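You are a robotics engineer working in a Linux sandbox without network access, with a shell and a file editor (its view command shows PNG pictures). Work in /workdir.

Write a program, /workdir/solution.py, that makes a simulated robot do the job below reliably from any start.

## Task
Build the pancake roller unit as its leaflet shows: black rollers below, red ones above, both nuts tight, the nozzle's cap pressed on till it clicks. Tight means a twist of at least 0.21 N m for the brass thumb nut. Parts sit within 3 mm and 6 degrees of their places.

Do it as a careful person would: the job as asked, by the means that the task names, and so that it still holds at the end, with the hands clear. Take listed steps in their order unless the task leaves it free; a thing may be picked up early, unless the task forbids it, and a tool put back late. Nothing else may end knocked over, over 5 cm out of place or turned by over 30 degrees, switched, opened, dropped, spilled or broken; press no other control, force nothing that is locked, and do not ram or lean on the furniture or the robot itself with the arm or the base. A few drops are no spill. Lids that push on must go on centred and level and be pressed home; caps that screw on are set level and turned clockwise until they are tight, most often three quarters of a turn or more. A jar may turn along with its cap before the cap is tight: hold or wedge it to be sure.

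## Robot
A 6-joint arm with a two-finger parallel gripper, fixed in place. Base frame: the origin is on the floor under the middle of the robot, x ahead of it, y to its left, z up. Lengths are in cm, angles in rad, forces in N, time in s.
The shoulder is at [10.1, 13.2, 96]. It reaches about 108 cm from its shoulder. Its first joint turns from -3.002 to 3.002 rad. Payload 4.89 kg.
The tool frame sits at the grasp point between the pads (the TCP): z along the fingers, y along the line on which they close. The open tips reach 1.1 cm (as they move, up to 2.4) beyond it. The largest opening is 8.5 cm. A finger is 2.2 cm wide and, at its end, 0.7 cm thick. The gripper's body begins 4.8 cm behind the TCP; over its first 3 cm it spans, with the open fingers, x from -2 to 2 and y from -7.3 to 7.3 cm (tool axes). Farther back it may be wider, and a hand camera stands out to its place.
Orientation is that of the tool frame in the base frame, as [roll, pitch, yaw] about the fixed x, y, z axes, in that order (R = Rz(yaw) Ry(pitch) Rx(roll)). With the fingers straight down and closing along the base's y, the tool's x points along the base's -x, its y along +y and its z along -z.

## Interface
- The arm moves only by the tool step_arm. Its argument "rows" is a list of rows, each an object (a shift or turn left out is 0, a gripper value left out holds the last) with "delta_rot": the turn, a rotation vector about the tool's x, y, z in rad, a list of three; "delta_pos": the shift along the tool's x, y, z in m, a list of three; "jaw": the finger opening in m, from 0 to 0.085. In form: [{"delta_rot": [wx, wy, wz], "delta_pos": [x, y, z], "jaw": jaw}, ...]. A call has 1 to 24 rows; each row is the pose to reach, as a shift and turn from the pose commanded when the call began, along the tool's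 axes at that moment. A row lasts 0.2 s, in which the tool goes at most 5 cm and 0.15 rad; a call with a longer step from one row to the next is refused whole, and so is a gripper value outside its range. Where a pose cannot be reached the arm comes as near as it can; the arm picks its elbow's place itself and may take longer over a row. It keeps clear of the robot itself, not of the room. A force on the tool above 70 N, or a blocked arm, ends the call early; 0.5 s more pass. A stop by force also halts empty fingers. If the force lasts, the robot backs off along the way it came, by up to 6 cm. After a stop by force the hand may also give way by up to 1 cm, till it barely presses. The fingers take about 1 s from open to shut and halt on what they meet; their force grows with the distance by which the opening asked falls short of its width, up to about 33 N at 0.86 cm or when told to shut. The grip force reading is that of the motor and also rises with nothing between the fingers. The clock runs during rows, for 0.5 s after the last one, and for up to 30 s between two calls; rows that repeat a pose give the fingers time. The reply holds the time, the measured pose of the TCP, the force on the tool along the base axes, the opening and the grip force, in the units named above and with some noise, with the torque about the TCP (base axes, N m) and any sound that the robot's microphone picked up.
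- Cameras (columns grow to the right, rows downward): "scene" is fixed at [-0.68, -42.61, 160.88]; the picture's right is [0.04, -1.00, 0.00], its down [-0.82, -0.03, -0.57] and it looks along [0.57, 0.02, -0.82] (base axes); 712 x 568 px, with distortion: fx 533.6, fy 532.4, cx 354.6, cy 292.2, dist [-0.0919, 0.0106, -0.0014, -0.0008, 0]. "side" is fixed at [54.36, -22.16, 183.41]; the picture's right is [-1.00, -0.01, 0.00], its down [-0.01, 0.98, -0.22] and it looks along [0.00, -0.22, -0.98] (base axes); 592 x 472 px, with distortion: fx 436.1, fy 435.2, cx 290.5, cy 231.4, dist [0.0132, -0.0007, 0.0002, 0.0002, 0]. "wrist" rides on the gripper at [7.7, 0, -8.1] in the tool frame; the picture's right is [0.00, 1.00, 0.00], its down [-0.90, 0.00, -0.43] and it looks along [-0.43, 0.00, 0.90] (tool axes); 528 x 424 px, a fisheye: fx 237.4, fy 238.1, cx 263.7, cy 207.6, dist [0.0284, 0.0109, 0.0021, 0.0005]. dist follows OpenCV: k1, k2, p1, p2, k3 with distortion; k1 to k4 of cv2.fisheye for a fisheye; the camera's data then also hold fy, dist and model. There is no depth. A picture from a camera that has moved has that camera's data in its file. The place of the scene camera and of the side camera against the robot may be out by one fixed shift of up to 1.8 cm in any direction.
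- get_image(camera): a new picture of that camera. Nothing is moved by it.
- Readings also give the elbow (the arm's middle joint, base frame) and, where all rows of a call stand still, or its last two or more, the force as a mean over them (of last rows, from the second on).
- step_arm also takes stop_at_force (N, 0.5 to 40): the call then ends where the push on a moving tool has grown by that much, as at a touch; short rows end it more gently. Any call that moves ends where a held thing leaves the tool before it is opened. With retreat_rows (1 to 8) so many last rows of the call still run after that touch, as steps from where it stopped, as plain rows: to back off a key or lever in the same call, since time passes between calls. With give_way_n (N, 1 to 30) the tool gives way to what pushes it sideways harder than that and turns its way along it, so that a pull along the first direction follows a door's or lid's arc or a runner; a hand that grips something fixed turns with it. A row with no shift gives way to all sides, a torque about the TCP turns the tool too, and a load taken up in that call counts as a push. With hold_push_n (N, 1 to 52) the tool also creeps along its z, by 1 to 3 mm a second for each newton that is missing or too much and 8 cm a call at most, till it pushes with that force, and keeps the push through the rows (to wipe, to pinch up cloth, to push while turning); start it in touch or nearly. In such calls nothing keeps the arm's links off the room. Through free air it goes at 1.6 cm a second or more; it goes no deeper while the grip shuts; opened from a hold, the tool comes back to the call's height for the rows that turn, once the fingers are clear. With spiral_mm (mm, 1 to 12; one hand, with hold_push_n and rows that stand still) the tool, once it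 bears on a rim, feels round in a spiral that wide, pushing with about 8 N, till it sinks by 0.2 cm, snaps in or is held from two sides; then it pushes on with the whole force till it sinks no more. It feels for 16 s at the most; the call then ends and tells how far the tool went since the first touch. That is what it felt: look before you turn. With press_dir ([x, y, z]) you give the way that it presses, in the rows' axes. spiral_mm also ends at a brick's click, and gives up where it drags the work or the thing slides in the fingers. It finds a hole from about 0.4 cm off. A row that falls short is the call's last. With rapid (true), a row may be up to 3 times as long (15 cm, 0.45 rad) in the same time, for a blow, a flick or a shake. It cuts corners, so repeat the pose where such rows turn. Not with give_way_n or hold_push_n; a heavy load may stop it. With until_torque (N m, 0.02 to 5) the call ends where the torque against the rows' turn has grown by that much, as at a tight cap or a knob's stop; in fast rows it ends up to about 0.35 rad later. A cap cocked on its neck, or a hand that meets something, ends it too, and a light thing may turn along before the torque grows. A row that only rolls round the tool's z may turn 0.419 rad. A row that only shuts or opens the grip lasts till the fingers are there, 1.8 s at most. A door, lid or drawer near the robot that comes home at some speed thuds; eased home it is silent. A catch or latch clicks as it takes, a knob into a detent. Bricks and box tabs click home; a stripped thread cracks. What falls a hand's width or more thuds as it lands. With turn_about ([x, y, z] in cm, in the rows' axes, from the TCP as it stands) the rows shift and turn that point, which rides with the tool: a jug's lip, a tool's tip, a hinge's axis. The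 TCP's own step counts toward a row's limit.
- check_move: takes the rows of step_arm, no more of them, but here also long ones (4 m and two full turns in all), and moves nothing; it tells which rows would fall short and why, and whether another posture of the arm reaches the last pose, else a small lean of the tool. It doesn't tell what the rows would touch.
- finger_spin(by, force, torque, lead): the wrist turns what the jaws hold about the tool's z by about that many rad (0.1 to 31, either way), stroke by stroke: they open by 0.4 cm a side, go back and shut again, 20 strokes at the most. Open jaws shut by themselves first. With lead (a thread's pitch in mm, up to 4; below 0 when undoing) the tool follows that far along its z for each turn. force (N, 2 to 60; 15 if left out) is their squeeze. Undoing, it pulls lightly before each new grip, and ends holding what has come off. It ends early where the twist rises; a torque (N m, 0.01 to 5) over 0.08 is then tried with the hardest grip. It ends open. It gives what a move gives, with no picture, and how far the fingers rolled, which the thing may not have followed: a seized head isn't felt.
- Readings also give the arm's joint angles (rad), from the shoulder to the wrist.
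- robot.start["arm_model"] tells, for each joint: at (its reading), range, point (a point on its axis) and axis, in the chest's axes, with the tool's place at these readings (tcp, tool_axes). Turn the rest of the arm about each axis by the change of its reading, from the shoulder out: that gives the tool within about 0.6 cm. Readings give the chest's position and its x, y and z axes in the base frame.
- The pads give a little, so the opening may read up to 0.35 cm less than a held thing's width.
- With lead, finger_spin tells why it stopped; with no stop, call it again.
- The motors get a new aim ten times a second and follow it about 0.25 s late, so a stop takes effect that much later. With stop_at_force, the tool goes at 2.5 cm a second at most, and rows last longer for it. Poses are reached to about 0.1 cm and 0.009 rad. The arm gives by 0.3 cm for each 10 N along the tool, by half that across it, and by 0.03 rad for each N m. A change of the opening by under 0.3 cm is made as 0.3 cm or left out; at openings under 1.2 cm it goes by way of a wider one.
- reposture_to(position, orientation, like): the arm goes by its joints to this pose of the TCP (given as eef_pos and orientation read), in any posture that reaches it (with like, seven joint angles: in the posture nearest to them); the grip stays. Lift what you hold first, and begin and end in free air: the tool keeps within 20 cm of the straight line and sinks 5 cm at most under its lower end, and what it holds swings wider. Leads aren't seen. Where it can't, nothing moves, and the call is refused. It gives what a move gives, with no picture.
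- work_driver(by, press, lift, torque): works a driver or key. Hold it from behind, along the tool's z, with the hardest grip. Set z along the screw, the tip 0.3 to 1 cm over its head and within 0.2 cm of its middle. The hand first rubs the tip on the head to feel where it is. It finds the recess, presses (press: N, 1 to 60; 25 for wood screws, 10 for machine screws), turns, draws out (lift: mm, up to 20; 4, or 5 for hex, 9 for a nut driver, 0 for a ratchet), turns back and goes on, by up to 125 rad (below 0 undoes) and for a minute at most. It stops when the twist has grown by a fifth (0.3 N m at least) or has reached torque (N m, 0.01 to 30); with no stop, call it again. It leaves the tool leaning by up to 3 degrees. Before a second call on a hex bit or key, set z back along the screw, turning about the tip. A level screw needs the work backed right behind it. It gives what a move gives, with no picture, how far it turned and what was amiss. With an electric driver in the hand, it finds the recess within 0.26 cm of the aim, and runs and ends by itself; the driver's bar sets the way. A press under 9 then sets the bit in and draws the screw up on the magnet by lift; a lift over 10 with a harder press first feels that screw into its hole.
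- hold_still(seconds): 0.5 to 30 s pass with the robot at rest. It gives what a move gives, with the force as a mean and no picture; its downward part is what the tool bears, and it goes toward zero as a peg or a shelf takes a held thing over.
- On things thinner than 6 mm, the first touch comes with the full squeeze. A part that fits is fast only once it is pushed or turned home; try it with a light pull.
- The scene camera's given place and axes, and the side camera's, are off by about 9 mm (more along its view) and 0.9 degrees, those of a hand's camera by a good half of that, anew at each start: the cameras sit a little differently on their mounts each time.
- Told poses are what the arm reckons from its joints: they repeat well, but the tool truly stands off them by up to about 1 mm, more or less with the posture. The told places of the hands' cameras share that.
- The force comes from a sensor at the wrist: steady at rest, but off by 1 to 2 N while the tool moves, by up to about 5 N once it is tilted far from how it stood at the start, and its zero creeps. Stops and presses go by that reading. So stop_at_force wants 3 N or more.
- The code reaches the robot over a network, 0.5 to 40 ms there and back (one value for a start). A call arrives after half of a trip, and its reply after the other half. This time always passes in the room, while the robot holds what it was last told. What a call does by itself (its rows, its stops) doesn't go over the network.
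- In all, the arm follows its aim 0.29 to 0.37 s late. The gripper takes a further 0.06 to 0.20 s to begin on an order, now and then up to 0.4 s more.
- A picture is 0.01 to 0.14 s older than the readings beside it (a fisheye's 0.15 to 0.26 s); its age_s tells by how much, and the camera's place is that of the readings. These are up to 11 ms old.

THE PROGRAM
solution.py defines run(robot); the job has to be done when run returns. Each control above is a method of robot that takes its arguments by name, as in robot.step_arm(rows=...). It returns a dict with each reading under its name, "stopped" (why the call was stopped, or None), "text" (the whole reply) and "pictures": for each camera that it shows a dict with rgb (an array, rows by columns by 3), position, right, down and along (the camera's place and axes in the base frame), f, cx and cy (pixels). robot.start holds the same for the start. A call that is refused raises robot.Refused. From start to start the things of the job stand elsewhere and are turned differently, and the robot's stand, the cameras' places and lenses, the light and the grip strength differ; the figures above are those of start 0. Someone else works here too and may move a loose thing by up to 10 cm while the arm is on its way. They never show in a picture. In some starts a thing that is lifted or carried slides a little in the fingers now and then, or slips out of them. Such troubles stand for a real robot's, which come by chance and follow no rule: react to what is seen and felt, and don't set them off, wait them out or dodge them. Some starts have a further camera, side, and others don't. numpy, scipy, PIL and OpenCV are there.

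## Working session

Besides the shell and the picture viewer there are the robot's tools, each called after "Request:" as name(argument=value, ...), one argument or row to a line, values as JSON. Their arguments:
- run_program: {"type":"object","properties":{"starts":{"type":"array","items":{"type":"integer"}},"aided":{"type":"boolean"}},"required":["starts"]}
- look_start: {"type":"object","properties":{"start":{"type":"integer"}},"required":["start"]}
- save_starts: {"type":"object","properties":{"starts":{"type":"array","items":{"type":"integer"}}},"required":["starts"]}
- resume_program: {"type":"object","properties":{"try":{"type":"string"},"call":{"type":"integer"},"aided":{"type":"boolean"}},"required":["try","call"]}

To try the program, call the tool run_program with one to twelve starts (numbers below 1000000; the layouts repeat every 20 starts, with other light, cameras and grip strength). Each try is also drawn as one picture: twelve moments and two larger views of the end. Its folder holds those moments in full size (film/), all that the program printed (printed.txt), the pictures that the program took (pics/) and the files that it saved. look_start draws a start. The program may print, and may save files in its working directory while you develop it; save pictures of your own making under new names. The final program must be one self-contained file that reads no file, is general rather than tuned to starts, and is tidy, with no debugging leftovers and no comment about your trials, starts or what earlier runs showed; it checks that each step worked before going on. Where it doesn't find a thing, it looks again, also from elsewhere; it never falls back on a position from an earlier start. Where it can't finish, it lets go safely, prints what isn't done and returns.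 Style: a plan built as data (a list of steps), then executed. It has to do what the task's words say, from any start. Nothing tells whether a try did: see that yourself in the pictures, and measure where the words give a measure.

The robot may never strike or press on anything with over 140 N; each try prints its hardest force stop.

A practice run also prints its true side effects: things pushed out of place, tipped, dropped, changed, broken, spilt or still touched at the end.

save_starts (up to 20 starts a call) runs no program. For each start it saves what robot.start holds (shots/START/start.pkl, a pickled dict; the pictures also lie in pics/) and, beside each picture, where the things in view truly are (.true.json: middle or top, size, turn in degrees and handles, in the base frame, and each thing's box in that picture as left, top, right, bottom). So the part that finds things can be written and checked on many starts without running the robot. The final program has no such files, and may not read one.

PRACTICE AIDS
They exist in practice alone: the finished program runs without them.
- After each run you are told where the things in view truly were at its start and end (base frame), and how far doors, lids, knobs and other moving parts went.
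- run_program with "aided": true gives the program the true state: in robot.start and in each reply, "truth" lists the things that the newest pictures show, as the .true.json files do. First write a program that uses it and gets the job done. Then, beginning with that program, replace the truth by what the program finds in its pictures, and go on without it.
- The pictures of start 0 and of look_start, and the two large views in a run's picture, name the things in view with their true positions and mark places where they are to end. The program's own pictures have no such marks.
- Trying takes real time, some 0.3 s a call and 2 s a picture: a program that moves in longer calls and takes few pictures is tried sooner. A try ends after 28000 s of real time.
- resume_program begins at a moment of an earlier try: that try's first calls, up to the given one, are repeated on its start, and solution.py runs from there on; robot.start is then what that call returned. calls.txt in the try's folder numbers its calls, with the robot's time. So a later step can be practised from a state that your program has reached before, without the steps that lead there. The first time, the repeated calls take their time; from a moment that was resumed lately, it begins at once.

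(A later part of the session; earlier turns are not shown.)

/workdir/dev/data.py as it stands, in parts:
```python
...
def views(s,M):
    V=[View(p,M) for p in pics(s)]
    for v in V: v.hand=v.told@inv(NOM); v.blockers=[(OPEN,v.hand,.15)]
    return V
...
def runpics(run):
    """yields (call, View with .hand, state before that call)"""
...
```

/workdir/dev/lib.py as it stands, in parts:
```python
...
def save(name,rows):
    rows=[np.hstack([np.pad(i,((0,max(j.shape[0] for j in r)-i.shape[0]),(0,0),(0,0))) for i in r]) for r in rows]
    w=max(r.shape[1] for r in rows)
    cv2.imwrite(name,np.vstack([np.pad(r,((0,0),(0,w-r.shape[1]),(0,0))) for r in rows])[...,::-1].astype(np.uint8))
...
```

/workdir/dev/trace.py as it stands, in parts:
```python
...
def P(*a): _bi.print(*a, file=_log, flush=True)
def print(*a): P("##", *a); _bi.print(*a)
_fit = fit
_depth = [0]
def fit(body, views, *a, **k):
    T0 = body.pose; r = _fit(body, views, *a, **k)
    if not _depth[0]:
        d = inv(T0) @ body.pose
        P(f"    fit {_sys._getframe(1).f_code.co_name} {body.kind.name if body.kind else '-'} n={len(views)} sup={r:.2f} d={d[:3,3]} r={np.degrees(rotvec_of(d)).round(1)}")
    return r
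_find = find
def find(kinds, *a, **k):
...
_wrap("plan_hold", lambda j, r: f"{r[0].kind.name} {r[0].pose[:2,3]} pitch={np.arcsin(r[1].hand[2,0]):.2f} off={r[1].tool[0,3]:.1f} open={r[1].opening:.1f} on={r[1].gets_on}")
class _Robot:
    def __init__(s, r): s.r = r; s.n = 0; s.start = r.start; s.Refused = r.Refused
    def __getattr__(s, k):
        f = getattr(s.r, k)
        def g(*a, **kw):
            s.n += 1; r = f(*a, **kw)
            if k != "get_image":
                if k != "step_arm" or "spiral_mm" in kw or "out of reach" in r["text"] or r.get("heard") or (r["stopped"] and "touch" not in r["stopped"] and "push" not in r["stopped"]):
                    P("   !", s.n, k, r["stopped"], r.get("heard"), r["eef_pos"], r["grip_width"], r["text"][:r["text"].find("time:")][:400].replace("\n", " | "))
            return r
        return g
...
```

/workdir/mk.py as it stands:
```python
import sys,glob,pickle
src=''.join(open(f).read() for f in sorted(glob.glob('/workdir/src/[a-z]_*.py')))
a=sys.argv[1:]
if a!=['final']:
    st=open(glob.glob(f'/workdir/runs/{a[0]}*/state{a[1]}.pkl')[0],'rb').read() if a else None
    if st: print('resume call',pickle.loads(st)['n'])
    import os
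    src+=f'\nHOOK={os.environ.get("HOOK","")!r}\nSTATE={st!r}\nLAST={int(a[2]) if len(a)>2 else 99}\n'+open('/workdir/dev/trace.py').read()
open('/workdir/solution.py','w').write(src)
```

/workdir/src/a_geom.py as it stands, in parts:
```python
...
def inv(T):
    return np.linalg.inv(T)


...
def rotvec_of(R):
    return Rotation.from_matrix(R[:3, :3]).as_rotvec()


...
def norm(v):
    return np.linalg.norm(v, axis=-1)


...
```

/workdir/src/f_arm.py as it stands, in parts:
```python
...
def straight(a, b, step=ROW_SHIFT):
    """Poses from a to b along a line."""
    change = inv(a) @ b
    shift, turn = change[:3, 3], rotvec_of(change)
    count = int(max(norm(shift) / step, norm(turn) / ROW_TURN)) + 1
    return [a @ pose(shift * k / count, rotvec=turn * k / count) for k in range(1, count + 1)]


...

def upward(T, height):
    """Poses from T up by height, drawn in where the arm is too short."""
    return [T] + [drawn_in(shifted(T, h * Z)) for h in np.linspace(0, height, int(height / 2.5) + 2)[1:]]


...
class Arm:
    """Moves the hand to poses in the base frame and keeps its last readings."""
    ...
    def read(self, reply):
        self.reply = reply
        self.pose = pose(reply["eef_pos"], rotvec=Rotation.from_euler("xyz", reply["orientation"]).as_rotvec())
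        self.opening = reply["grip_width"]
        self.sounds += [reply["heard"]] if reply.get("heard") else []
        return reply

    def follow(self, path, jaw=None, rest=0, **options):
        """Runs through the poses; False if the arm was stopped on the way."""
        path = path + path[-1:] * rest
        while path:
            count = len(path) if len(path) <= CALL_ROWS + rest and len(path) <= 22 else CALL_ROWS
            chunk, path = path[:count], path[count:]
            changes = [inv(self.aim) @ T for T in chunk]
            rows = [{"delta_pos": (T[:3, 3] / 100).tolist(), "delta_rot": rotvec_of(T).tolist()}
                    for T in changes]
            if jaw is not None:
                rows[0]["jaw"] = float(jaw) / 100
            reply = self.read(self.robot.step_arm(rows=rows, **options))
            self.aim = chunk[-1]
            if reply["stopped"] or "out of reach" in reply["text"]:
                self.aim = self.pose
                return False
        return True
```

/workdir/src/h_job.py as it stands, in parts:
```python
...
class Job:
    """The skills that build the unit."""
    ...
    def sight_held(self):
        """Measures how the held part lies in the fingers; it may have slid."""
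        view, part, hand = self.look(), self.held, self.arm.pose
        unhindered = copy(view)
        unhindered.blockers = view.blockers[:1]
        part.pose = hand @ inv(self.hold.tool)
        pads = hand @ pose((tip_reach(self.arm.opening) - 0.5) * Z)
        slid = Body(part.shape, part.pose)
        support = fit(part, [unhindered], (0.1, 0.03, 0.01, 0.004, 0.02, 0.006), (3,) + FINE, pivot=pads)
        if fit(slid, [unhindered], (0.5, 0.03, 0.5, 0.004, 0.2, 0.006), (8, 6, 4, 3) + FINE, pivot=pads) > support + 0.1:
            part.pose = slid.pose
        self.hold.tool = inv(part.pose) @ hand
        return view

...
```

```bash
cd /workdir && python3 - <<'E'
def sub(f,a,b):
    s=open(f).read(); assert s.count(a)==1,(f,a,s.count(a)); open(f,'w').write(s.replace(a,b))
sub('src/f_arm.py','''            self.aim = chunk[-1]
            if reply["stopped"] or "out of reach" in reply["text"]:
                self.aim = self.pose
                return False
''','''            if reply["stopped"] or "out of reach" in reply["text"]:
                on_line = "row's line" in (reply["stopped"] or "")
                self.aim = nearest(straight(self.aim, chunk[-1], 0.01), self.pose) if on_line else self.pose
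                return False
            self.aim = chunk[-1]
''')
sub('src/f_arm.py','''def upward(''','''def nearest(poses, T):
    return min(poses, key=lambda other: norm((other - T)[:3, 3]))


def upward(''')
sub('dev/trace.py','''class _Robot:''','''_follow = Arm.follow
def _f(self, path, jaw=None, rest=0, **o):
    r = _follow(self, path, jaw, rest, **o)
    P(f"      err {len(path)} rest={rest} {int(r)} {(self.pose - self.aim)[:3,3]} {np.degrees(rotvec_of(self.pose @ inv(self.aim)))}")
    return r
Arm.follow = _f
class _Robot:''')
sub('dev/trace.py','''"touch" not in r["stopped"] and "push" not in r["stopped"]''','''"as much as was asked" not in r["stopped"]''')
E
python3 mk.py 014_start4 3
```

```text
resume call 83
```

Request:
resume_program(
  try="runs/014_start4",
  call=83,
)

```text
start 4: the program ran to its end; ended at 937 s after 220 calls; force stops 0; side effects: none; picture: runs/016_start4/film.png
truly, at the start (base frame, cm): roller frame middle [68.8, -39.9, 80.6], turned -136.0 degrees; crumb pan middle [78.0, -14.7, 74.9], turned 39.0 degrees; black roller middle [96.6, -18.8, 76.5], turned -133.0 degrees; black roller middle [88.2, -27.9, 76.5], turned -133.0 degrees; red roller middle [84.0, -32.5, 76.5], turned -133.0 degrees; red roller middle [92.4, -23.4, 76.5], turned -133.0 degrees; blue spacer middle [39.8, -54.3, 75.6], turned -165.0 degrees; blue spacer middle [44.0, -63.9, 75.6], turned 53.0 degrees; blue spacer middle [50.2, -61.1, 75.6], turned -8.0 degrees; blue spacer middle [45.0, -71.1, 75.6], turned 78.0 degrees; yellow wiper middle [40.4, -40.9, 75.3], turned -44.0 degrees; keeper bar middle [55.0, -62.3, 74.5], turned -132.0 degrees; keeper bar middle [58.5, -78.6, 74.5], turned 132.0 degrees; white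 bridge middle [51.0, -52.2, 74.5], turned -38.0 degrees; batter nozzle middle [44.9, -46.5, 76.4], turned 98.0 degrees; brass thumb nut middle [61.0, -23.8, 74.8], turned -61.0 degrees
truly, at the end (base frame, cm): roller frame middle [68.8, -39.9, 80.6], turned -136.0 degrees; crumb pan middle [68.9, -39.9, 75.9], turned 44.0 degrees; black roller middle [65.3, -43.1, 79.0], turned -136.0 degrees; black roller middle [72.4, -36.6, 79.0], turned -136.0 degrees; red roller middle [72.3, -36.7, 83.2], turned -136.0 degrees; red roller middle [65.3, -43.3, 83.2], turned -136.0 degrees; blue spacer middle [68.0, -32.1, 81.1], turned -137.0 degrees; blue spacer middle [76.5, -41.1, 81.1], turned -136.0 degrees; blue spacer middle [61.0, -38.7, 81.1], turned -136.0 degrees; blue spacer middle [69.6, -47.7, 81.1], turned 44.0 degrees; yellow wiper middle [63.3, -45.0, 82.3], turned 44.0 degrees; keeper bar middle [64.6, -35.4, 84.3], turned 43.0 degrees; keeper bar middle [73.1, -44.4, 84.3], turned -136.0 degrees; white bridge middle [68.7, -39.9, 85.3], turned 44.0 degrees; batter nozzle middle [68.7, -40.0, 86.0], turned 111.0 degrees; brass thumb nut middle [64.5, -35.4, 86.6], turned -89.0 degrees
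  feel_in t=492 #233 F=[-0.2, -0.4, 1.2] stopped in row 2: it sank and bears again, or is held from two sides; the commanded pose is now the measured one
```

```bash
cd /workdir && f=$(ls -d runs/* | tail -1)/log.txt; head -36 $f | cut -c1-200; echo ...; grep -n "STEP 13" -A75 $f | cut -c1-200
```

```text
STEP 3 spacer #83 t=205 cpu=0
  plan_hold t=205 #83 spacer [ 39.79 -54.34] pitch=-0.00 off=0.0 open=3.1 on=True
      err 3 rest=0 1 [-0.08  0.1   0.02] [ 0.12  0.08 -0.08]
      err 17 rest=1 1 [-0.02  0.1  -0.13] [-0.02 -0.25 -0.22]
    fit take spacer n=1 sup=0.90 d=[ 0.04 -0.01  0.  ] r=[-0.   0.  -1.3]
      err 2 rest=0 1 [-0.04  0.05 -0.13] [-0.03 -0.24  0.19]
      err 6 rest=1 1 [-0.04  0.07 -0.13] [-0.03 -0.24  0.07]
  lower t=214 #88 left=-0.13 F=[-0.2, 0.3, 0.0] stop=False
      err 1 rest=5 1 [-0.04  0.07 -0.14] [-0.03 -0.24  0.19]
  set_jaw t=217 #89 open=1.71 g=33.2
      err 23 rest=1 1 [-0.06  0.1   0.01] [-0.18 -0.1  -0.22]
    fit sight_held spacer n=1 sup=0.90 d=[ 0. -0.  0.] r=[ 0.  -0.4  0.1]
    fit sight_held - n=1 sup=0.88 d=[ 0.02 -0.   -0.01] r=[ 0.  -1.   0.1]
    fit track_frame - n=1 sup=0.79 d=[-0.    0.01  0.01] r=[ 0.   0.  -0.1]
      err 1 rest=0 1 [-0.08  0.09  0.01] [ 0.05 -0.15  0.01]
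      err 17 rest=1 1 [-0.03  0.08  0.02] [ 0.14 -0.06  0.01]
  lower t=228 #94 left=0.02 F=[-0.6, 0.6, 0.7] stop=False
      err 1 rest=5 1 [-0.03  0.08  0.02] [ 0.14 -0.06  0.01]
  set_jaw t=230 #95 open=2.49 g=0.0
      err 3 rest=1 1 [-0.    0.07  0.03] [ 0.14 -0.06  0.01]
    fit track_frame - n=1 sup=0.79 d=[-0.   -0.02 -0.  ] r=[0.  0.  0.1]
    fit inspect spacer n=1 sup=0.85 d=[-0.02 -0.04 -0.  ] r=[-0.2 -0.1 -0.1]
STEP 4 spacer #97 t=231 cpu=1
  plan_hold t=231 #97 spacer [ 44.02 -63.88] pitch=0.00 off=0.0 open=3.1 on=True
      err 2 rest=0 1 [-0.06  0.11  0.05] [ 0.14 -0.06  0.01]
      err 30 rest=1 1 [-0.08  0.12 -0.07] [ 0.03 -0.43 -0.16]
    fit take spacer n=1 sup=0.77 d=[-0.01 -0.02 -0.  ] r=[ 0.  -0.  -0.3]
      err 2 rest=0 1 [-0.08  0.11 -0.07] [ 0.03 -0.43  0.1 ]
      err 6 rest=1 1 [-0.05  0.12 -0.11] [ 0.03 -0.43  0.1 ]
  lower t=244 #103 left=-0.11 F=[-0.1, 0.1, -0.2] stop=False
      err 1 rest=5 1 [-0.05  0.13 -0.11] [ 0.03 -0.43  0.1 ]
  set_jaw t=246 #104 open=1.71 g=33.1
      err 36 rest=1 1 [-0.01  0.07  0.01] [ 0.1  -0.3  -0.06]
    fit sight_held spacer n=1 sup=0.85 d=[-0.01 -0.02 -0.  ] r=[-0.  -0.2 -0.1]
    fit sight_held - n=1 sup=0.87 d=[-0.01 -0.02 -0.02] r=[-0.  -0.4 -0.1]
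    fit track_frame - n=1 sup=0.78 d=[ 0.   -0.03  0.  ] r=[-0.  -0.   0.1]
...
219:STEP 13 thumb nut #223 t=468 cpu=8
220-  plan_hold t=468 #223 thumb nut [ 60.99 -23.84] pitch=0.00 off=0.0 open=4.2 on=True
221-      err 15 rest=1 1 [-0.01  0.03 -0.01] [ 0.02 -0.14  0.12]
222-    fit take thumb nut n=1 sup=0.70 d=[ 0.01 -0.03 -0.  ] r=[ 0.  0. -0.]
223-      err 2 rest=0 1 [-0.01  0.04 -0.01] [ 0.02 -0.14  0.12]
224-      err 5 rest=1 1 [-0.02  0.06 -0.01] [ 0.02 -0.14  0.12]
225-  lower t=478 #227 left=-0.01 F=[-0.8, -0.2, 0.2] stop=False
226-      err 1 rest=5 1 [-0.02  0.06  0.  ] [ 0.02 -0.14  0.12]
227-  set_jaw t=480 #228 open=2.81 g=40.7
228-      err 15 rest=1 1 [-0.09  0.03 -0.01] [-0.05 -0.02  0.19]
229-    fit sight_held thumb nut n=1 sup=0.63 d=[ 0.04 -0.   -0.  ] r=[ 0.  -0.5  0. ]
230-    fit sight_held - n=1 sup=0.79 d=[-0.33 -0.   -0.39] r=[0.  1.4 0. ]
231-    fit track_frame - n=1 sup=0.84 d=[-0.01 -0.02 -0.  ] r=[0.  0.  0.1]
232-      err 1 rest=0 1 [-0.08 -0.02 -0.01] [-0.18 -0.14  0.05]
233-      err 7 rest=1 0 [-0.08  0.02 -0.  ] [-0.1  -0.05  0.16]
234-  lower t=487 #232 left=1.15 F=[-0.5, -0.2, -0.2] stop=True
235-   ! 233 step_arm stopped in row 2: it sank and bears again, or is held from two sides; the commanded pose is now the measured one None [64.53, -35.47, 89.38] 2.81 
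236-      err 1 rest=1 0 [0. 0. 0.] [ 0. -0. -0.]
237-##   feel_in t=492 #233 F=[-0.2, -0.4, 1.2] stopped in row 2: it sank and bears again, or is held from two sides; the commanded pose is now the measured one
238-      err 1 rest=5 1 [0. 0. 0.] [ 0. -0. -0.]
239-  set_jaw t=494 #234 open=3.6 g=0.0
240-      err 2 rest=0 1 [ 0.01  0.01 -0.01] [-0.04 -0.04 -0.  ]
241-      err 2 rest=1 1 [ 0.02  0.   -0.04] [-0.02 -0.23 -0.13]
242-    fit track_frame - n=1 sup=0.81 d=[ 0.03  0.04 -0.  ] r=[ 0.  0. -0.]
243-      err 1 rest=0 1 [ 0.09 -0.06 -0.05] [-0.02 -0.23 -0.13]
244-      err 6 rest=1 1 [0.05 0.   0.02] [-0.02 -0.23 -0.13]
245-  lower t=500 #239 left=0.02 F=[-0.6, 0.0, 0.1] stop=False
246-   ! 240 finger_spin None None [64.51, -35.41, 88.71] 4.15 
247-      err 1 rest=1 1 [ 0.03  0.03 -0.01] [-0.18 -0.31 -0.  ]
248-  lower t=566 #241 left=-0.01 F=[-0.7, -0.5, -0.4] stop=False
249-   ! 242 finger_spin None None [64.53, -35.44, 88.48] 4.15 
250-      err 1 rest=1 1 [ 0.06  0.02 -0.01] [ 0.14 -0.28 -0.52]
251-  lower t=630 #243 left=-0.01 F=[-0.7, 0.0, -0.2] stop=False
252-   ! 244 finger_spin the twist at the wrist rose to the torque asked for None [64.56, -35.48, 88.47] 4.21 
253-      err 2 rest=1 1 [-0.05  0.01  0.  ] [ 0. -0. -0.]
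254-    fit track_frame - n=1 sup=0.83 d=[-0.01 -0.05 -0.  ] r=[0. 0. 0.]
255-    fit inspect thumb nut n=1 sup=0.69 d=[-0.03 -0.05 -0.  ] r=[ 0.1 -0.2 -0. ]
256-STEP 14 thumb nut #246 t=666 cpu=12
257-  plan_hold t=666 #246 thumb nut [ 78.09 -48.89] pitch=-0.15 off=0.4 open=4.2 on=True
258-      err 37 rest=1 1 [-0.04 -0.   -0.03] [-0.01  0.36  0.06]
259-    fit take thumb nut n=1 sup=0.67 d=[-0.01  0.02 -0.  ] r=[-0. -0.  0.]
260-      err 2 rest=0 1 [-0.   -0.04  0.02] [-0.01  0.36  0.06]
261-      err 6 rest=1 1 [ 0.01 -0.03 -0.01] [-0.01  0.36  0.06]
262-  lower t=684 #251 left=-0.01 F=[-0.2, 0.0, 0.2] stop=False
263-      err 1 rest=5 1 [ 0.01 -0.03  0.  ] [-0.01  0.36  0.06]
264-  set_jaw t=687 #252 open=2.81 g=32.5
265-      err 32 rest=1 1 [0.02 0.01 0.04] [0.11 0.01 0.07]
266-    fit sight_held thumb nut n=1 sup=0.74 d=[-0.02  0.01  0.  ] r=[-0.  -0.5 -0. ]
267-    fit sight_held - n=1 sup=0.76 d=[-0.45  0.   -0.31] r=[ 0.   2.1 -0. ]
268-    fit track_frame - n=1 sup=0.71 d=[ 0.04  0.03 -0.  ] r=[-0.  -0.   0.1]
269-      err 1 rest=0 1 [0.05 0.03 0.05] [-0.09  0.23 -0.03]
270-      err 7 rest=1 0 [ 0.04  0.06 -0.  ] [ 0.01  0.17 -0.01]
271-  lower t=698 #257 left=0.75 F=[-0.4, 0.8, -0.1] stop=True
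272-      err 1 rest=5 1 [-0.05  0.01 -0.02] [ 0.01  0.17 -0.01]
273-  set_jaw t=700 #258 open=3.6 g=0.0
274-      err 3 rest=0 1 [-0.05 -0.   -0.01] [ 0.01  0.17 -0.01]
275-      err 3 rest=1 1 [-0.03  0.06  0.04] [-0.08  0.05  0.  ]
276-    fit track_frame - n=1 sup=0.69 d=[-0.02  0.01 -0.  ] r=[-0.  -0.  -0.1]
277-      err 1 rest=0 1 [0.02 0.01 0.01] [-0.08  0.05  0.  ]
278-      err 6 rest=1 1 [ 0.02  0.03 -0.02] [-0.08  0.05  0.  ]
279-  lower t=706 #263 left=-0.02 F=[-0.4, -0.3, -0.2] stop=False
280-   ! 264 finger_spin None None [73.07, -44.42, 88.95] 4.15 
281-      err 1 rest=1 1 [-0.02  0.01  0.01] [-0.18  0.15  0.06]
282-  lower t=771 #265 left=0.01 F=[-0.7, -0.2, 0.1] stop=False
283-   ! 266 finger_spin None None [73.06, -44.46, 88.81] 4.21 
284-      err 1 rest=1 1 [ 0.03  0.02 -0.02] [-0.08  0.07  0.  ]
285-  lower t=835 #267 left=-0.02 F=[-0.8, 0.0, -0.3] stop=False
286-   ! 268 finger_spin the twist at the wrist rose to the torque asked for None [73.11, -44.43, 88.74] 4.23 
287-      err 2 rest=1 1 [-0.01  0.02 -0.  ] [ 0.  0. -0.]
288-    fit track_frame - n=1 sup=0.76 d=[-0.03 -0.04 -0.  ] r=[-0.   0.  -0.1]
289-    fit inspect thumb nut n=1 sup=0.80 d=[-0.06 -0.01 -0.01] r=[-0.1 -0.3 -0. ]
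290-STEP 15 nozzle #270 t=871 cpu=20
291-  plan_hold t=871 #270 nozzle [ 44.94 -46.55] pitch=0.00 off=0.0 open=3.9 on=True
292-      err 17 rest=1 1 [-0.02 -0.09  0.01] [0.17 0.06 0.21]
293-    fit take nozzle n=1 sup=0.67 d=[-0.02  0.04  0.  ] r=[-0. -0. -0.]
294-      err 2 rest=0 1 [-0.01 -0.14 -0.01] [0.17 0.06 0.21]
```

```bash
cd /workdir && python3 - <<'E'
def sub(f,a,b):
    s=open(f).read(); assert s.count(a)==1,(f,a,s.count(a)); open(f,'w').write(s.replace(a,b))
sub('dev/trace.py','''        d = inv(T0) @ body.pose
''','''        d = inv(T0) @ body.pose
        if len(views) == 1:
            _pk.dump(dict(by=_sys._getframe(1).f_code.co_name, kind=body.kind and body.kind.name, T0=T0, T=body.pose, sup=r, call=views[0].call, hand=views[0].hand, opening=views[0].opening), _fits); _fits.flush()
''')
sub('dev/trace.py','''_fit = fit
''','''_fit = fit; _fits = open("fits.pkl", "wb")
_look = Job.look
def _l(self):
    v = _look(self); v.call, v.hand, v.opening = self.robot.n, self.arm.pose, self.arm.opening
    return v
Job.look = _l
''')
sub('dev/trace.py','''Arm.follow = _f
''','')
E
grep -v "err " runs/016_start4/log.txt | grep "STEP\|sight_held\|inspect" | cut -c1-110 | sed 's/    fit //' | awk '/STEP/{printf "\n%s %s: ",$2,$3;next}{sub(/^[a-z_]+ .*n=1 /,""); printf "%s | ",$0}'; cd dev; cat > z2.py <<'E'
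from data import *
import sys
P={c:v for c,v,s in runpics('016')}
print(sorted(P))
def crop(c,cx,cy,r=45,k=5):
    im=P[c].rgb[cy-r:cy+r,cx-r:cx+r]
    return cv2.resize(255*(im/255)**0.8,None,fx=k,fy=k,interpolation=cv2.INTER_CUBIC).clip(0,255)
L=[c for c in sorted(P) if c>223]
save('/tmp/a.png',[[crop(L[0],264,225),crop(L[1],264,265),crop(L[5],264,265),crop(L[3],264,235)],[crop(L[8],264,225),crop(L[9],264,265),crop(L[11],264,225),crop(L[12],264,265)]])
E
python3 z2.py
```

```text
3 spacer: sup=0.90 d=[ 0. -0.  0.] r=[ 0.  -0.4  0.1] | sup=0.88 d=[ 0.02 -0.   -0.01] r=[ 0.  -1.   0.1] | sup=0.85 d=[-0.02 -0.04 -0.  ] r=[-0.2 -0.1 -0.1] | 
4 spacer: sup=0.85 d=[-0.01 -0.02 -0.  ] r=[-0.  -0.2 -0.1] | sup=0.87 d=[-0.01 -0.02 -0.02] r=[-0.  -0.4 -0.1] | sup=0.80 d=[-0.03 -0.05 -0.  ] r=[-0.2  0.1  0. ] | 
5 spacer: sup=0.86 d=[ 0.   -0.03 -0.  ] r=[ 0.1 -0.2  0. ] | sup=0.84 d=[ 0.05 -0.03  0.08] r=[ 0.1 -0.1  0. ] | sup=0.70 d=[ 0.05  0.03 -0.  ] r=[-0.6  0.1 -0.4] | 
6 spacer: sup=0.89 d=[-0.03 -0.   -0.  ] r=[-0.  -0.3 -0. ] | sup=0.91 d=[ 0.   -0.    0.02] r=[-0.  -0.9 -0. ] | sup=0.69 d=[ 0.08  0.06 -0.  ] r=[0.2 0.2 0.2] | 
7 red: sup=0.70 d=[0.02 0.   0.02] r=[-0.   0.5  0. ] | sup=0.72 d=[0.08 0.   0.12] r=[-0.  -0.2  0. ] | sup=0.71 d=[0.04 0.08 0.01] r=[0.  0.9 0. ] | 
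8 red: sup=0.72 d=[-0.07  0.    0.  ] r=[-0.   0.1 -0.1] | sup=0.68 d=[-0.02  0.    0.08] r=[-0.  -0.3 -0. ] | sup=0.83 d=[0.13 0.06 0.01] r=[-0.  -0.3 -0.1] | 
9 wiper: sup=0.93 d=[0.02 0.02 0.  ] r=[ 0.  -0.2 -0. ] | sup=0.93 d=[ 0.02  0.02 -0.05] r=[ 0.   0.7 -0. ] | sup=0.81 d=[ 0.12  0.05 -0.  ] r=[-0.  -0.6  0.1] | 
10 keeper: sup=0.85 d=[-0.05  0.01 -0.  ] r=[-0.   0.1  0.1] | sup=0.86 d=[-0.05  0.01 -0.  ] r=[-0.   0.1  0.1] | sup=0.88 d=[-0.03 -0.02  0.  ] r=[ 0.   0.2 -0.2] | 
11 keeper: sup=0.84 d=[-0.01 -0.03  0.  ] r=[-0.   0.2 -0.1] | sup=0.84 d=[ 0.03 -0.03  0.04] r=[-0.   0.2 -0.1] | sup=0.73 d=[ 0.   -0.02 -0.  ] r=[-0.  -0.1  0. ] | 
12 bridge: sup=0.99 d=[-0.01 -0.03  0.  ] r=[-0.  -0.   0.1] | sup=0.99 d=[ 0.01 -0.03  0.05] r=[-0.  -0.2  0.1] | sup=0.92 d=[0.07 0.04 0.02] r=[-0.   0.1  0.1] | 
13 thumb: sup=0.63 d=[ 0.04 -0.   -0.  ] r=[ 0.  -0.5  0. ] | sup=0.79 d=[-0.33 -0.   -0.39] r=[0.  1.4 0. ] | sup=0.69 d=[-0.03 -0.05 -0.  ] r=[ 0.1 -0.2 -0. ] | 
14 thumb: sup=0.74 d=[-0.02  0.01  0.  ] r=[-0.  -0.5 -0. ] | sup=0.76 d=[-0.45  0.   -0.31] r=[ 0.   2.1 -0. ] | sup=0.80 d=[-0.06 -0.01 -0.01] r=[-0.1 -0.3 -0. ] | 
15 nozzle: sup=0.61 d=[-0.01 -0.01 -0.  ] r=[ 0.   0.4 -0. ] | sup=0.74 d=[-0.31 -0.01  0.06] r=[ 0.   4.9 -0. ] | sup=0.74 d=[ 0.1  0.  -0. ] r=[-0.1  0.2  0. ] | 
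16 cap: sup=0.66 d=[-0.04 -0.01  0.  ] r=[ 0.  -0.1 -0. ] | sup=0.79 d=[-0.23 -0.01 -0.17] r=[-0.   1.3 -0. ] | sup=0.68 d=[ 0.13  0.05 -0.  ] r=[ 0.1  0.1 -0. ] | [86, 92, 97, 101, 107, 112, 115, 121, 126, 129, 135, 140, 143, 148, 153, 156, 162, 167, 170, 176, 181, 184, 190, 195, 198, 204, 209, 212, 218, 223, 225, 230, 237, 246, 249, 255, 261, 270, 272, 277, 282, 284, 289, 302]
```

View /tmp/a.png

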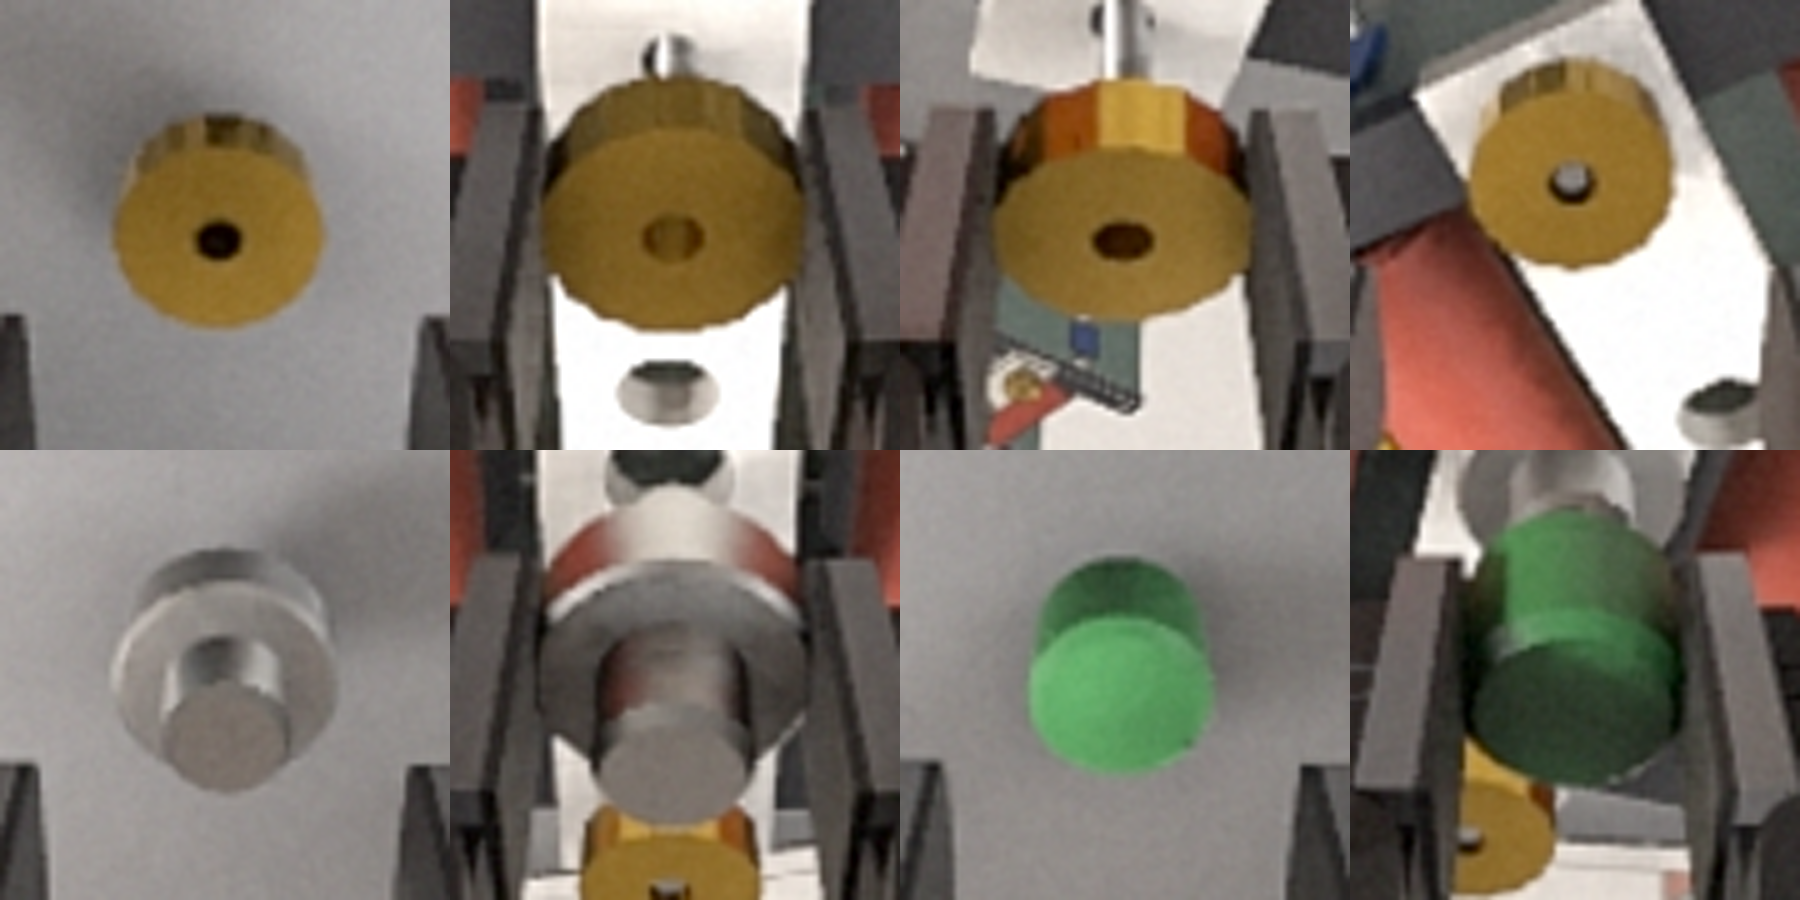

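```bash
cd /workdir && sed -i 's/pivot=pads) > support + 0.1:/pivot=pads) > support + 0.22:/' src/h_job.py && python3 mk.py
```

```text
(no output)
```

Request:
run_program(
  starts=[2,3,6,9,15,19],
)

```text
start 2: the program ran to its end; ended at 1065 s after 350 calls; force stops 0; side effects: none; picture: runs/017_start2/film.png
truly, at the start (base frame, cm): roller frame middle [68.2, -41.4, 80.6], turned -135.0 degrees; crumb pan middle [77.3, -14.0, 74.9], turned -138.0 degrees; black roller middle [95.5, -18.8, 76.5], turned -116.0 degrees; black roller middle [90.0, -29.9, 76.5], turned -116.0 degrees; red roller middle [87.3, -35.5, 76.5], turned -116.0 degrees; red roller middle [92.8, -24.3, 76.5], turned -116.0 degrees; blue spacer middle [51.2, -43.3, 75.6], turned 6.0 degrees; blue spacer middle [44.4, -46.0, 75.6], turned 151.0 degrees; blue spacer middle [38.3, -48.2, 75.6], turned -116.0 degrees; blue spacer middle [45.8, -61.4, 75.6], turned 72.0 degrees; yellow wiper middle [51.5, -54.1, 75.3], turned -75.0 degrees; keeper bar middle [54.0, -64.1, 74.5], turned -135.0 degrees; keeper bar middle [60.9, -71.6, 74.5], turned 68.0 degrees; white bridge middle [38.0, -62.8, 74.5], turned 30.0 degrees; batter nozzle middle [77.0, -57.4, 76.4], turned -112.0 degrees; brass thumb nut middle [81.1, -48.6, 74.8], turned 76.0 degrees
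truly, at the end (base frame, cm): roller frame middle [68.2, -41.4, 80.6], turned -135.0 degrees; crumb pan middle [68.1, -41.0, 75.9], turned -135.0 degrees; black roller middle [65.0, -44.9, 79.0], turned -135.0 degrees; black roller middle [71.5, -38.0, 79.0], turned -135.0 degrees; red roller middle [71.7, -38.0, 83.2], turned -135.0 degrees; red roller middle [64.9, -45.0, 83.2], turned -135.0 degrees; blue spacer middle [60.5, -40.4, 81.1], turned -135.0 degrees; blue spacer middle [76.0, -42.4, 81.1], turned -135.0 degrees; blue spacer middle [67.3, -33.6, 81.1], turned 45.0 degrees; blue spacer middle [69.2, -49.2, 81.2], turned 45.0 degrees; yellow wiper middle [63.0, -46.7, 82.3], turned -135.0 degrees; keeper bar middle [63.7, -37.0, 84.3], turned 45.0 degrees; keeper bar middle [72.6, -45.7, 84.3], turned -135.0 degrees; white bridge middle [68.2, -41.4, 85.3], turned 45.0 degrees; batter nozzle middle [68.3, -41.4, 86.0], turned -142.0 degrees; brass thumb nut middle [72.6, -45.7, 86.6], turned 174.0 degrees
  feel_in t=176 #58 F=[4.3, -15.0, 3.4] None
  feel_in t=205 #72 F=[0.9, -0.5, -1.4] stopped in row 2: it sank and bears again, or is held from two sides; the commanded pose is now the measured one
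black roller: it was not where it had been seen
red roller: it was not where it had been seen
red roller: it was not where it had been seen
  feel_in t=520 #239 F=[2.3, -0.5, 0.4] stopped in row 2: it sank and bears again, or is held from two sides; the commanded pose is now the measured one
  feel_in t=815 #304 F=[0.3, -0.3, 1.2] stopped in row 2: it sank and bears again, or is held from two sides; the commanded pose is now the measured one

start 3: the program ran to its end; ended at 1059 s after 338 calls; force stops 0; side effects: none; picture: runs/017_start3/film.png
truly, at the start (base frame, cm): roller frame middle [66.7, -44.0, 80.6], turned -43.0 degrees; crumb pan middle [67.0, -17.4, 74.9], turned -148.0 degrees; black roller middle [91.9, -21.7, 76.5], turned -136.0 degrees; black roller middle [82.9, -30.3, 76.5], turned -136.0 degrees; red roller middle [78.5, -34.6, 76.5], turned -136.0 degrees; red roller middle [87.4, -26.0, 76.5], turned -136.0 degrees; blue spacer middle [32.0, -59.3, 75.6], turned -49.0 degrees; blue spacer middle [36.0, -70.2, 75.6], turned -133.0 degrees; blue spacer middle [48.4, -53.5, 75.6], turned 154.0 degrees; blue spacer middle [43.4, -54.9, 75.6], turned 105.0 degrees; yellow wiper middle [48.4, -40.8, 75.3], turned -45.0 degrees; keeper bar middle [39.4, -60.5, 74.5], turned 133.0 degrees; keeper bar middle [56.0, -62.9, 74.5], turned 44.0 degrees; white bridge middle [62.8, -80.8, 74.5], turned -62.0 degrees; batter nozzle middle [22.5, -52.1, 76.4], turned 73.0 degrees; brass thumb nut middle [51.4, -26.3, 74.8], turned 35.0 degrees
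truly, at the end (base frame, cm): roller frame middle [66.7, -44.0, 80.6], turned -43.0 degrees; crumb pan middle [66.7, -44.1, 75.9], turned 137.0 degrees; black roller middle [70.2, -47.3, 79.0], turned 137.0 degrees; black roller middle [63.2, -40.8, 79.0], turned 137.0 degrees; red roller middle [63.0, -40.9, 83.2], turned 137.0 degrees; red roller middle [70.1, -47.3, 83.2], turned 137.0 degrees; blue spacer middle [58.9, -45.4, 81.1], turned -43.0 degrees; blue spacer middle [74.4, -42.8, 81.1], turned -43.0 degrees; blue spacer middle [65.9, -51.8, 81.1], turned 137.0 degrees; blue spacer middle [67.4, -36.2, 81.1], turned 137.0 degrees; yellow wiper middle [72.1, -49.1, 82.3], turned -43.0 degrees; keeper bar middle [62.4, -48.6, 84.3], turned 137.0 degrees; keeper bar middle [70.9, -39.5, 84.3], turned 137.0 degrees; white bridge middle [66.7, -44.1, 85.3], turned 137.0 degrees; batter nozzle middle [66.6, -44.0, 86.0], turned 120.0 degrees; brass thumb nut middle [62.4, -48.6, 86.6], turned 52.0 degrees
bridge: the fingers did not close on it
bridge: it was not where it had been seen
  set_down t=519 #243 [ 38.68 -56.06  73.96]
  feel_in t=569 #267 F=[-0.2, -1.0, 0.7] stopped in row 2: it sank and bears again, or is held from two sides; the commanded pose is now the measured one

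start 6: the program ran to its end; ended at 604 s after 271 calls; force stops 0; side effects: ru bar1 is still touched; picture: runs/017_start6/film.png
truly, at the start (base frame, cm): roller frame middle [67.8, -40.6, 80.6], turned -134.0 degrees; crumb pan middle [79.3, -11.7, 74.9], turned -128.0 degrees; black roller middle [98.0, -21.8, 76.5], turned -131.0 degrees; black roller middle [89.9, -31.2, 76.5], turned -131.0 degrees; red roller middle [85.8, -35.8, 76.5], turned -131.0 degrees; red roller middle [94.0, -26.5, 76.5], turned -131.0 degrees; blue spacer middle [53.8, -46.6, 75.6], turned -109.0 degrees; blue spacer middle [45.4, -42.6, 75.6], turned -81.0 degrees; blue spacer middle [37.1, -50.6, 75.6], turned -13.0 degrees; blue spacer middle [45.9, -74.2, 75.6], turned -132.0 degrees; yellow wiper middle [34.5, -60.8, 75.3], turned 37.0 degrees; keeper bar middle [53.6, -61.8, 74.5], turned -128.0 degrees; keeper bar middle [69.2, -78.7, 74.5], turned -54.0 degrees; white bridge middle [47.0, -56.9, 74.5], turned -27.0 degrees; batter nozzle middle [79.9, -48.2, 76.4], turned -89.0 degrees; brass thumb nut middle [58.4, -29.5, 74.8], turned 167.0 degrees
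truly, at the end (base frame, cm): roller frame middle [67.8, -40.7, 80.6], turned -134.0 degrees; crumb pan middle [67.8, -40.8, 75.9], turned -134.0 degrees; black roller middle [71.2, -37.3, 79.0], turned -134.0 degrees; black roller middle [64.4, -44.1, 79.0], turned -134.0 degrees; red roller middle [71.3, -37.3, 83.2], turned -134.0 degrees; red roller middle [64.6, -44.2, 83.5], turned -134.0 degrees; blue spacer middle [60.0, -39.8, 81.1], turned 46.0 degrees; blue spacer middle [66.7, -32.9, 81.1], turned 46.0 degrees; blue spacer middle [75.6, -41.6, 81.1], turned 46.0 degrees; blue spacer middle [68.9, -48.5, 81.1], turned 46.0 degrees; yellow wiper middle [62.7, -46.0, 82.3], turned 46.0 degrees; keeper bar middle [63.4, -36.4, 84.3], turned 46.0 degrees; keeper bar middle [72.4, -45.0, 88.3], turned 45.0 degrees; white bridge middle [47.0, -56.9, 74.5], turned -27.0 degrees; batter nozzle middle [79.9, -48.2, 76.4], turned -89.0 degrees; brass thumb nut middle [58.4, -29.5, 74.8], turned 167.0 degrees
  feel_in t=399 #179 F=[-0.2, 0.1, 0.0] stopped in row 2: it sank and bears again, or is held from two sides; the commanded pose is now the measured one
  feel_in t=487 #222 F=[-1.6, -0.6, -1.0] stopped in row 2: it sank and bears again, or is held from two sides; the commanded pose is now the measured one
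  feel_in t=500 #227 F=[-0.6, 0.3, -0.5] stopped in row 2: it sank and bears again, or is held from two sides; the commanded pose is now the measured one
  feel_in t=512 #232 F=[-2.9, 0.3, -0.4] stopped in row 2: it sank and bears again, or is held from two sides; the commanded pose is now the measured one
  feel_in t=525 #237 F=[-1.6, 1.2, 0.3] stopped in row 2: it sank and bears again, or is held from two sides; the commanded pose is now the measured one
keeper bar: it does not go in
  set_down t=540 #244 [ 73.8  -16.64  73.95]
  feel_in t=566 #255 F=[0.7, -0.7, 0.1] stopped in row 2: it sank and bears again, or is held from two sides; the commanded pose is now the measured one
  feel_in t=579 #260 F=[-2.1, 1.1, 0.3] stopped in row 2: it sank and bears again, or is held from two sides; the commanded pose is now the measured one
  feel_in t=590 #265 F=[0.3, -1.1, 0.0] stopped in row 2: it sank and bears again, or is held from two sides; the commanded pose is now the measured one
  feel_in t=602 #270 F=[-0.7, 0.1, 0.7] stopped in row 2: it sank and bears again, or is held from two sides; the commanded pose is now the measured one
keeper bar: it does not go in
keeper bar: there is no free place to put it down
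keeper bar: there is no free place to put it down
keeper bar: there is no free place to put it down
keeper bar: there is no free place to put it down
Stopped: it could not be put in. Not done: keeper bar, bridge, thumb nut, thumb nut, nozzle, cap
The hand is not clear: there is no free place to put it down

start 9: the program ran to its end; ended at 973 s after 521 calls; force stops 0; side effects: none; picture: runs/017_start9/film.png
truly, at the start (base frame, cm): roller frame middle [70.6, -43.8, 80.6], turned 49.0 degrees; crumb pan middle [79.7, -13.4, 74.9], turned -138.0 degrees; black roller middle [100.5, -22.0, 76.5], turned -146.0 degrees; black roller middle [90.1, -28.8, 76.5], turned -146.0 degrees; red roller middle [84.9, -32.2, 76.5], turned -146.0 degrees; red roller middle [95.3, -25.4, 76.5], turned -146.0 degrees; blue spacer middle [56.0, -41.7, 75.6], turned 34.0 degrees; blue spacer middle [38.3, -61.5, 75.6], turned -63.0 degrees; blue spacer middle [32.1, -57.2, 75.6], turned 28.0 degrees; blue spacer middle [43.7, -40.9, 75.6], turned -58.0 degrees; yellow wiper middle [43.8, -53.2, 75.3], turned -20.0 degrees; keeper bar middle [52.9, -64.0, 74.5], turned -135.0 degrees; keeper bar middle [60.0, -70.7, 74.5], turned -137.0 degrees; white bridge middle [52.7, -56.1, 74.5], turned -46.0 degrees; batter nozzle middle [34.0, -48.3, 76.4], turned 133.0 degrees; brass thumb nut middle [66.3, -26.7, 74.8], turned 107.0 degrees
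truly, at the end (base frame, cm): roller frame middle [70.6, -43.8, 80.6], turned 49.0 degrees; crumb pan middle [70.6, -43.8, 75.9], turned -131.0 degrees; black roller middle [73.6, -40.0, 79.0], turned -131.0 degrees; black roller middle [67.3, -47.3, 79.0], turned -130.0 degrees; red roller middle [67.4, -47.5, 83.2], turned -131.0 degrees; red roller middle [73.6, -40.1, 83.2], turned -130.0 degrees; blue spacer middle [78.4, -44.2, 81.1], turned 49.0 degrees; blue spacer middle [69.0, -36.1, 81.2], turned -131.0 degrees; blue spacer middle [62.8, -43.3, 81.2], turned 49.0 degrees; blue spacer middle [72.2, -51.5, 81.1], turned -131.0 degrees; yellow wiper middle [42.4, -52.5, 74.6], turned 158.0 degrees; keeper bar middle [52.9, -64.0, 74.5], turned -135.0 degrees; keeper bar middle [60.0, -70.7, 74.5], turned -137.0 degrees; white bridge middle [52.7, -56.1, 74.5], turned -46.0 degrees; batter nozzle middle [34.0, -48.3, 76.4], turned 133.0 degrees; brass thumb nut middle [66.3, -26.7, 74.8], turned 107.0 degrees
wiper: it slipped out of the fingers
wiper: it was not found
wiper: it was not found
wiper: it was not found
wiper: it was not found
wiper: it was not found
Stopped: it could not be put in. Not done: wiper, keeper bar, keeper bar, bridge, thumb nut, thumb nut, nozzle, cap

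start 15: the program ran to its end; ended at 1202 s after 425 calls; force stops 0; side effects: none; picture: runs/017_start15/film.png
truly, at the start (base frame, cm): roller frame middle [61.4, -45.1, 80.6], turned 49.0 degrees; crumb pan middle [74.6, -10.4, 74.9], turned -139.0 degrees; black roller middle [86.8, -20.3, 76.5], turned -133.0 degrees; black roller middle [78.3, -29.3, 76.5], turned -133.0 degrees; red roller middle [74.0, -33.8, 76.5], turned -133.0 degrees; red roller middle [82.5, -24.8, 76.5], turned -133.0 degrees; blue spacer middle [58.4, -32.0, 75.6], turned -150.0 degrees; blue spacer middle [31.1, -64.0, 75.6], turned 116.0 degrees; blue spacer middle [24.1, -59.1, 75.6], turned -19.0 degrees; blue spacer middle [41.2, -64.5, 75.6], turned 54.0 degrees; yellow wiper middle [33.2, -50.4, 75.3], turned -67.0 degrees; keeper bar middle [46.9, -64.1, 74.5], turned -135.0 degrees; keeper bar middle [48.2, -71.6, 74.5], turned 60.0 degrees; white bridge middle [41.4, -57.8, 74.5], turned 138.0 degrees; batter nozzle middle [55.2, -21.8, 76.4], turned -39.0 degrees; brass thumb nut middle [40.4, -40.6, 74.8], turned 92.0 degrees
truly, at the end (base frame, cm): roller frame middle [61.5, -45.1, 80.6], turned 49.0 degrees; crumb pan middle [61.5, -45.1, 75.9], turned -131.0 degrees; black roller middle [58.3, -48.7, 79.0], turned -131.0 degrees; black roller middle [64.7, -41.5, 79.0], turned -131.0 degrees; red roller middle [58.3, -48.8, 83.2], turned -132.0 degrees; red roller middle [64.7, -41.6, 83.2], turned -131.0 degrees; blue spacer middle [59.9, -37.4, 81.1], turned -131.0 degrees; blue spacer middle [53.7, -44.6, 81.1], turned 49.0 degrees; blue spacer middle [63.0, -52.8, 81.1], turned -131.0 degrees; blue spacer middle [69.3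, -45.6, 81.1], turned 49.0 degrees; yellow wiper middle [66.4, -39.5, 82.3], turned 49.0 degrees; keeper bar middle [66.1, -49.2, 84.3], turned -131.0 degrees; keeper bar middle [56.9, -41.0, 84.3], turned 49.0 degrees; white bridge middle [61.4, -45.2, 85.3], turned -131.0 degrees; batter nozzle middle [49.9, -32.1, 75.4], turned -79.0 degrees; brass thumb nut middle [56.8, -41.1, 86.6], turned 84.0 degrees
  feel_in t=144 #54 F=[0.4, -0.3, 0.9] stopped in row 2: it sank and bears again, or is held from two sides; the commanded pose is now the measured one
  feel_in t=165 #59 F=[1.3, -0.1, 1.6] stopped in row 2: it sank and bears again, or is held from two sides; the commanded pose is now the measured one
  feel_in t=178 #64 F=[2.1, 0.5, 1.4] stopped in row 2: it sank and bears again, or is held from two sides; the commanded pose is now the measured one
  feel_in t=192 #69 F=[1.0, 1.4, 1.3] stopped in row 2: it sank and bears again, or is held from two sides; the commanded pose is now the measured one
crumb pan: it does not go in
  set_down t=206 #76 [ 69.37 -15.19  74.01]
crumb pan: it was not where it had been seen
  feel_in t=250 #98 F=[-1.0, 0.8, -1.5] stopped in row 2: it sank and bears again, or is held from two sides; the commanded pose is now the measured one
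  feel_in t=261 #103 F=[-1.2, 0.5, 0.9] stopped in row 2: it sank and bears again, or is held from two sides; the commanded pose is now the measured one
  feel_in t=271 #108 F=[-0.4, 0.1, -1.8] stopped in row 2: it sank and bears again, or is held from two sides; the commanded pose is now the measured one
  feel_in t=288 #113 F=[-0.7, 0.8, -1.5] None
crumb pan: it does not go in
  set_down t=304 #120 [ 69.46 -15.15  74.01]
black roller: it was not where it had been seen
  set_down t=548 #243 [ 69.43 -15.15  74.03]
keeper bar: it slipped out of the fingers
thumb nut: it was not where it had been seen
  feel_in t=995 #399 F=[0.0, 0.1, 1.4] stopped in row 2: it sank and bears again, or is held from two sides; the commanded pose is now the measured one
nozzle: it was not where it had been seen
Stopped: the arm was stopped: out of reach. Not done: nozzle, cap

start 19: the program ran to its end; ended at 1324 s after 379 calls; force stops 0; side effects: none; picture: runs/017_start19/film.png
truly, at the start (base frame, cm): roller frame middle [73.0, -45.7, 80.6], turned 52.0 degrees; crumb pan middle [81.6, -14.3, 74.9], turned -133.0 degrees; black roller middle [102.5, -22.1, 76.5], turned -142.0 degrees; black roller middle [92.8, -29.8, 76.5], turned -142.0 degrees; red roller middle [87.9, -33.6, 76.5], turned -142.0 degrees; red roller middle [97.6, -25.9, 76.5], turned -142.0 degrees; blue spacer middle [50.5, -51.4, 75.6], turned 50.0 degrees; blue spacer middle [44.3, -51.0, 75.6], turned 86.0 degrees; blue spacer middle [49.4, -47.1, 75.6], turned -134.0 degrees; blue spacer middle [60.0, -33.3, 75.6], turned 47.0 degrees; yellow wiper middle [42.4, -68.8, 75.3], turned -152.0 degrees; keeper bar middle [56.0, -70.1, 74.5], turned -128.0 degrees; keeper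 bar middle [69.7, -83.8, 74.5], turned -77.0 degrees; white bridge middle [53.3, -61.1, 74.5], turned -59.0 degrees; batter nozzle middle [34.6, -55.0, 76.4], turned 0.0 degrees; brass thumb nut middle [67.7, -30.3, 74.8], turned -1.0 degrees
truly, at the end (base frame, cm): roller frame middle [73.0, -45.7, 80.6], turned 52.0 degrees; crumb pan middle [73.1, -45.8, 75.9], turned -127.0 degrees; black roller middle [75.9, -41.9, 79.0], turned -127.0 degrees; black roller middle [70.1, -49.5, 79.0], turned -128.0 degrees; red roller middle [70.1, -49.6, 83.2], turned -128.0 degrees; red roller middle [75.9, -41.9, 83.2], turned -127.0 degrees; blue spacer middle [71.0, -38.1, 81.1], turned 53.0 degrees; blue spacer middle [75.0, -53.3, 81.1], turned 52.0 degrees; blue spacer middle [65.2, -45.7, 81.1], turned -128.0 degrees; blue spacer middle [80.9, -45.7, 81.1], turned -127.0 degrees; yellow wiper middle [77.5, -39.8, 82.3], turned -128.0 degrees; keeper bar middle [77.9, -49.6, 84.3], turned -128.0 degrees; keeper bar middle [68.1, -42.0, 84.3], turned 52.0 degrees; white bridge middle [73.1, -45.7, 85.3], turned 52.0 degrees; batter nozzle middle [73.1, -45.7, 86.0], turned 38.0 degrees; brass thumb nut middle [78.0, -49.5, 86.6], turned 168.0 degrees
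crumb pan: it slipped out of the fingers
spacer: it slipped out of the fingers
spacer: it was not where it had been seen
spacer: it was not where it had been seen
spacer: it was not where it had been seen
  feel_in t=490 #231 F=[-0.6, -1.1, -0.5] stopped in row 2: it sank and bears again, or is held from two sides; the commanded pose is now the measured one
  feel_in t=626 #300 F=[-0.1, 0.0, 0.8] stopped in row 2: it sank and bears again, or is held from two sides; the commanded pose is now the measured one
```

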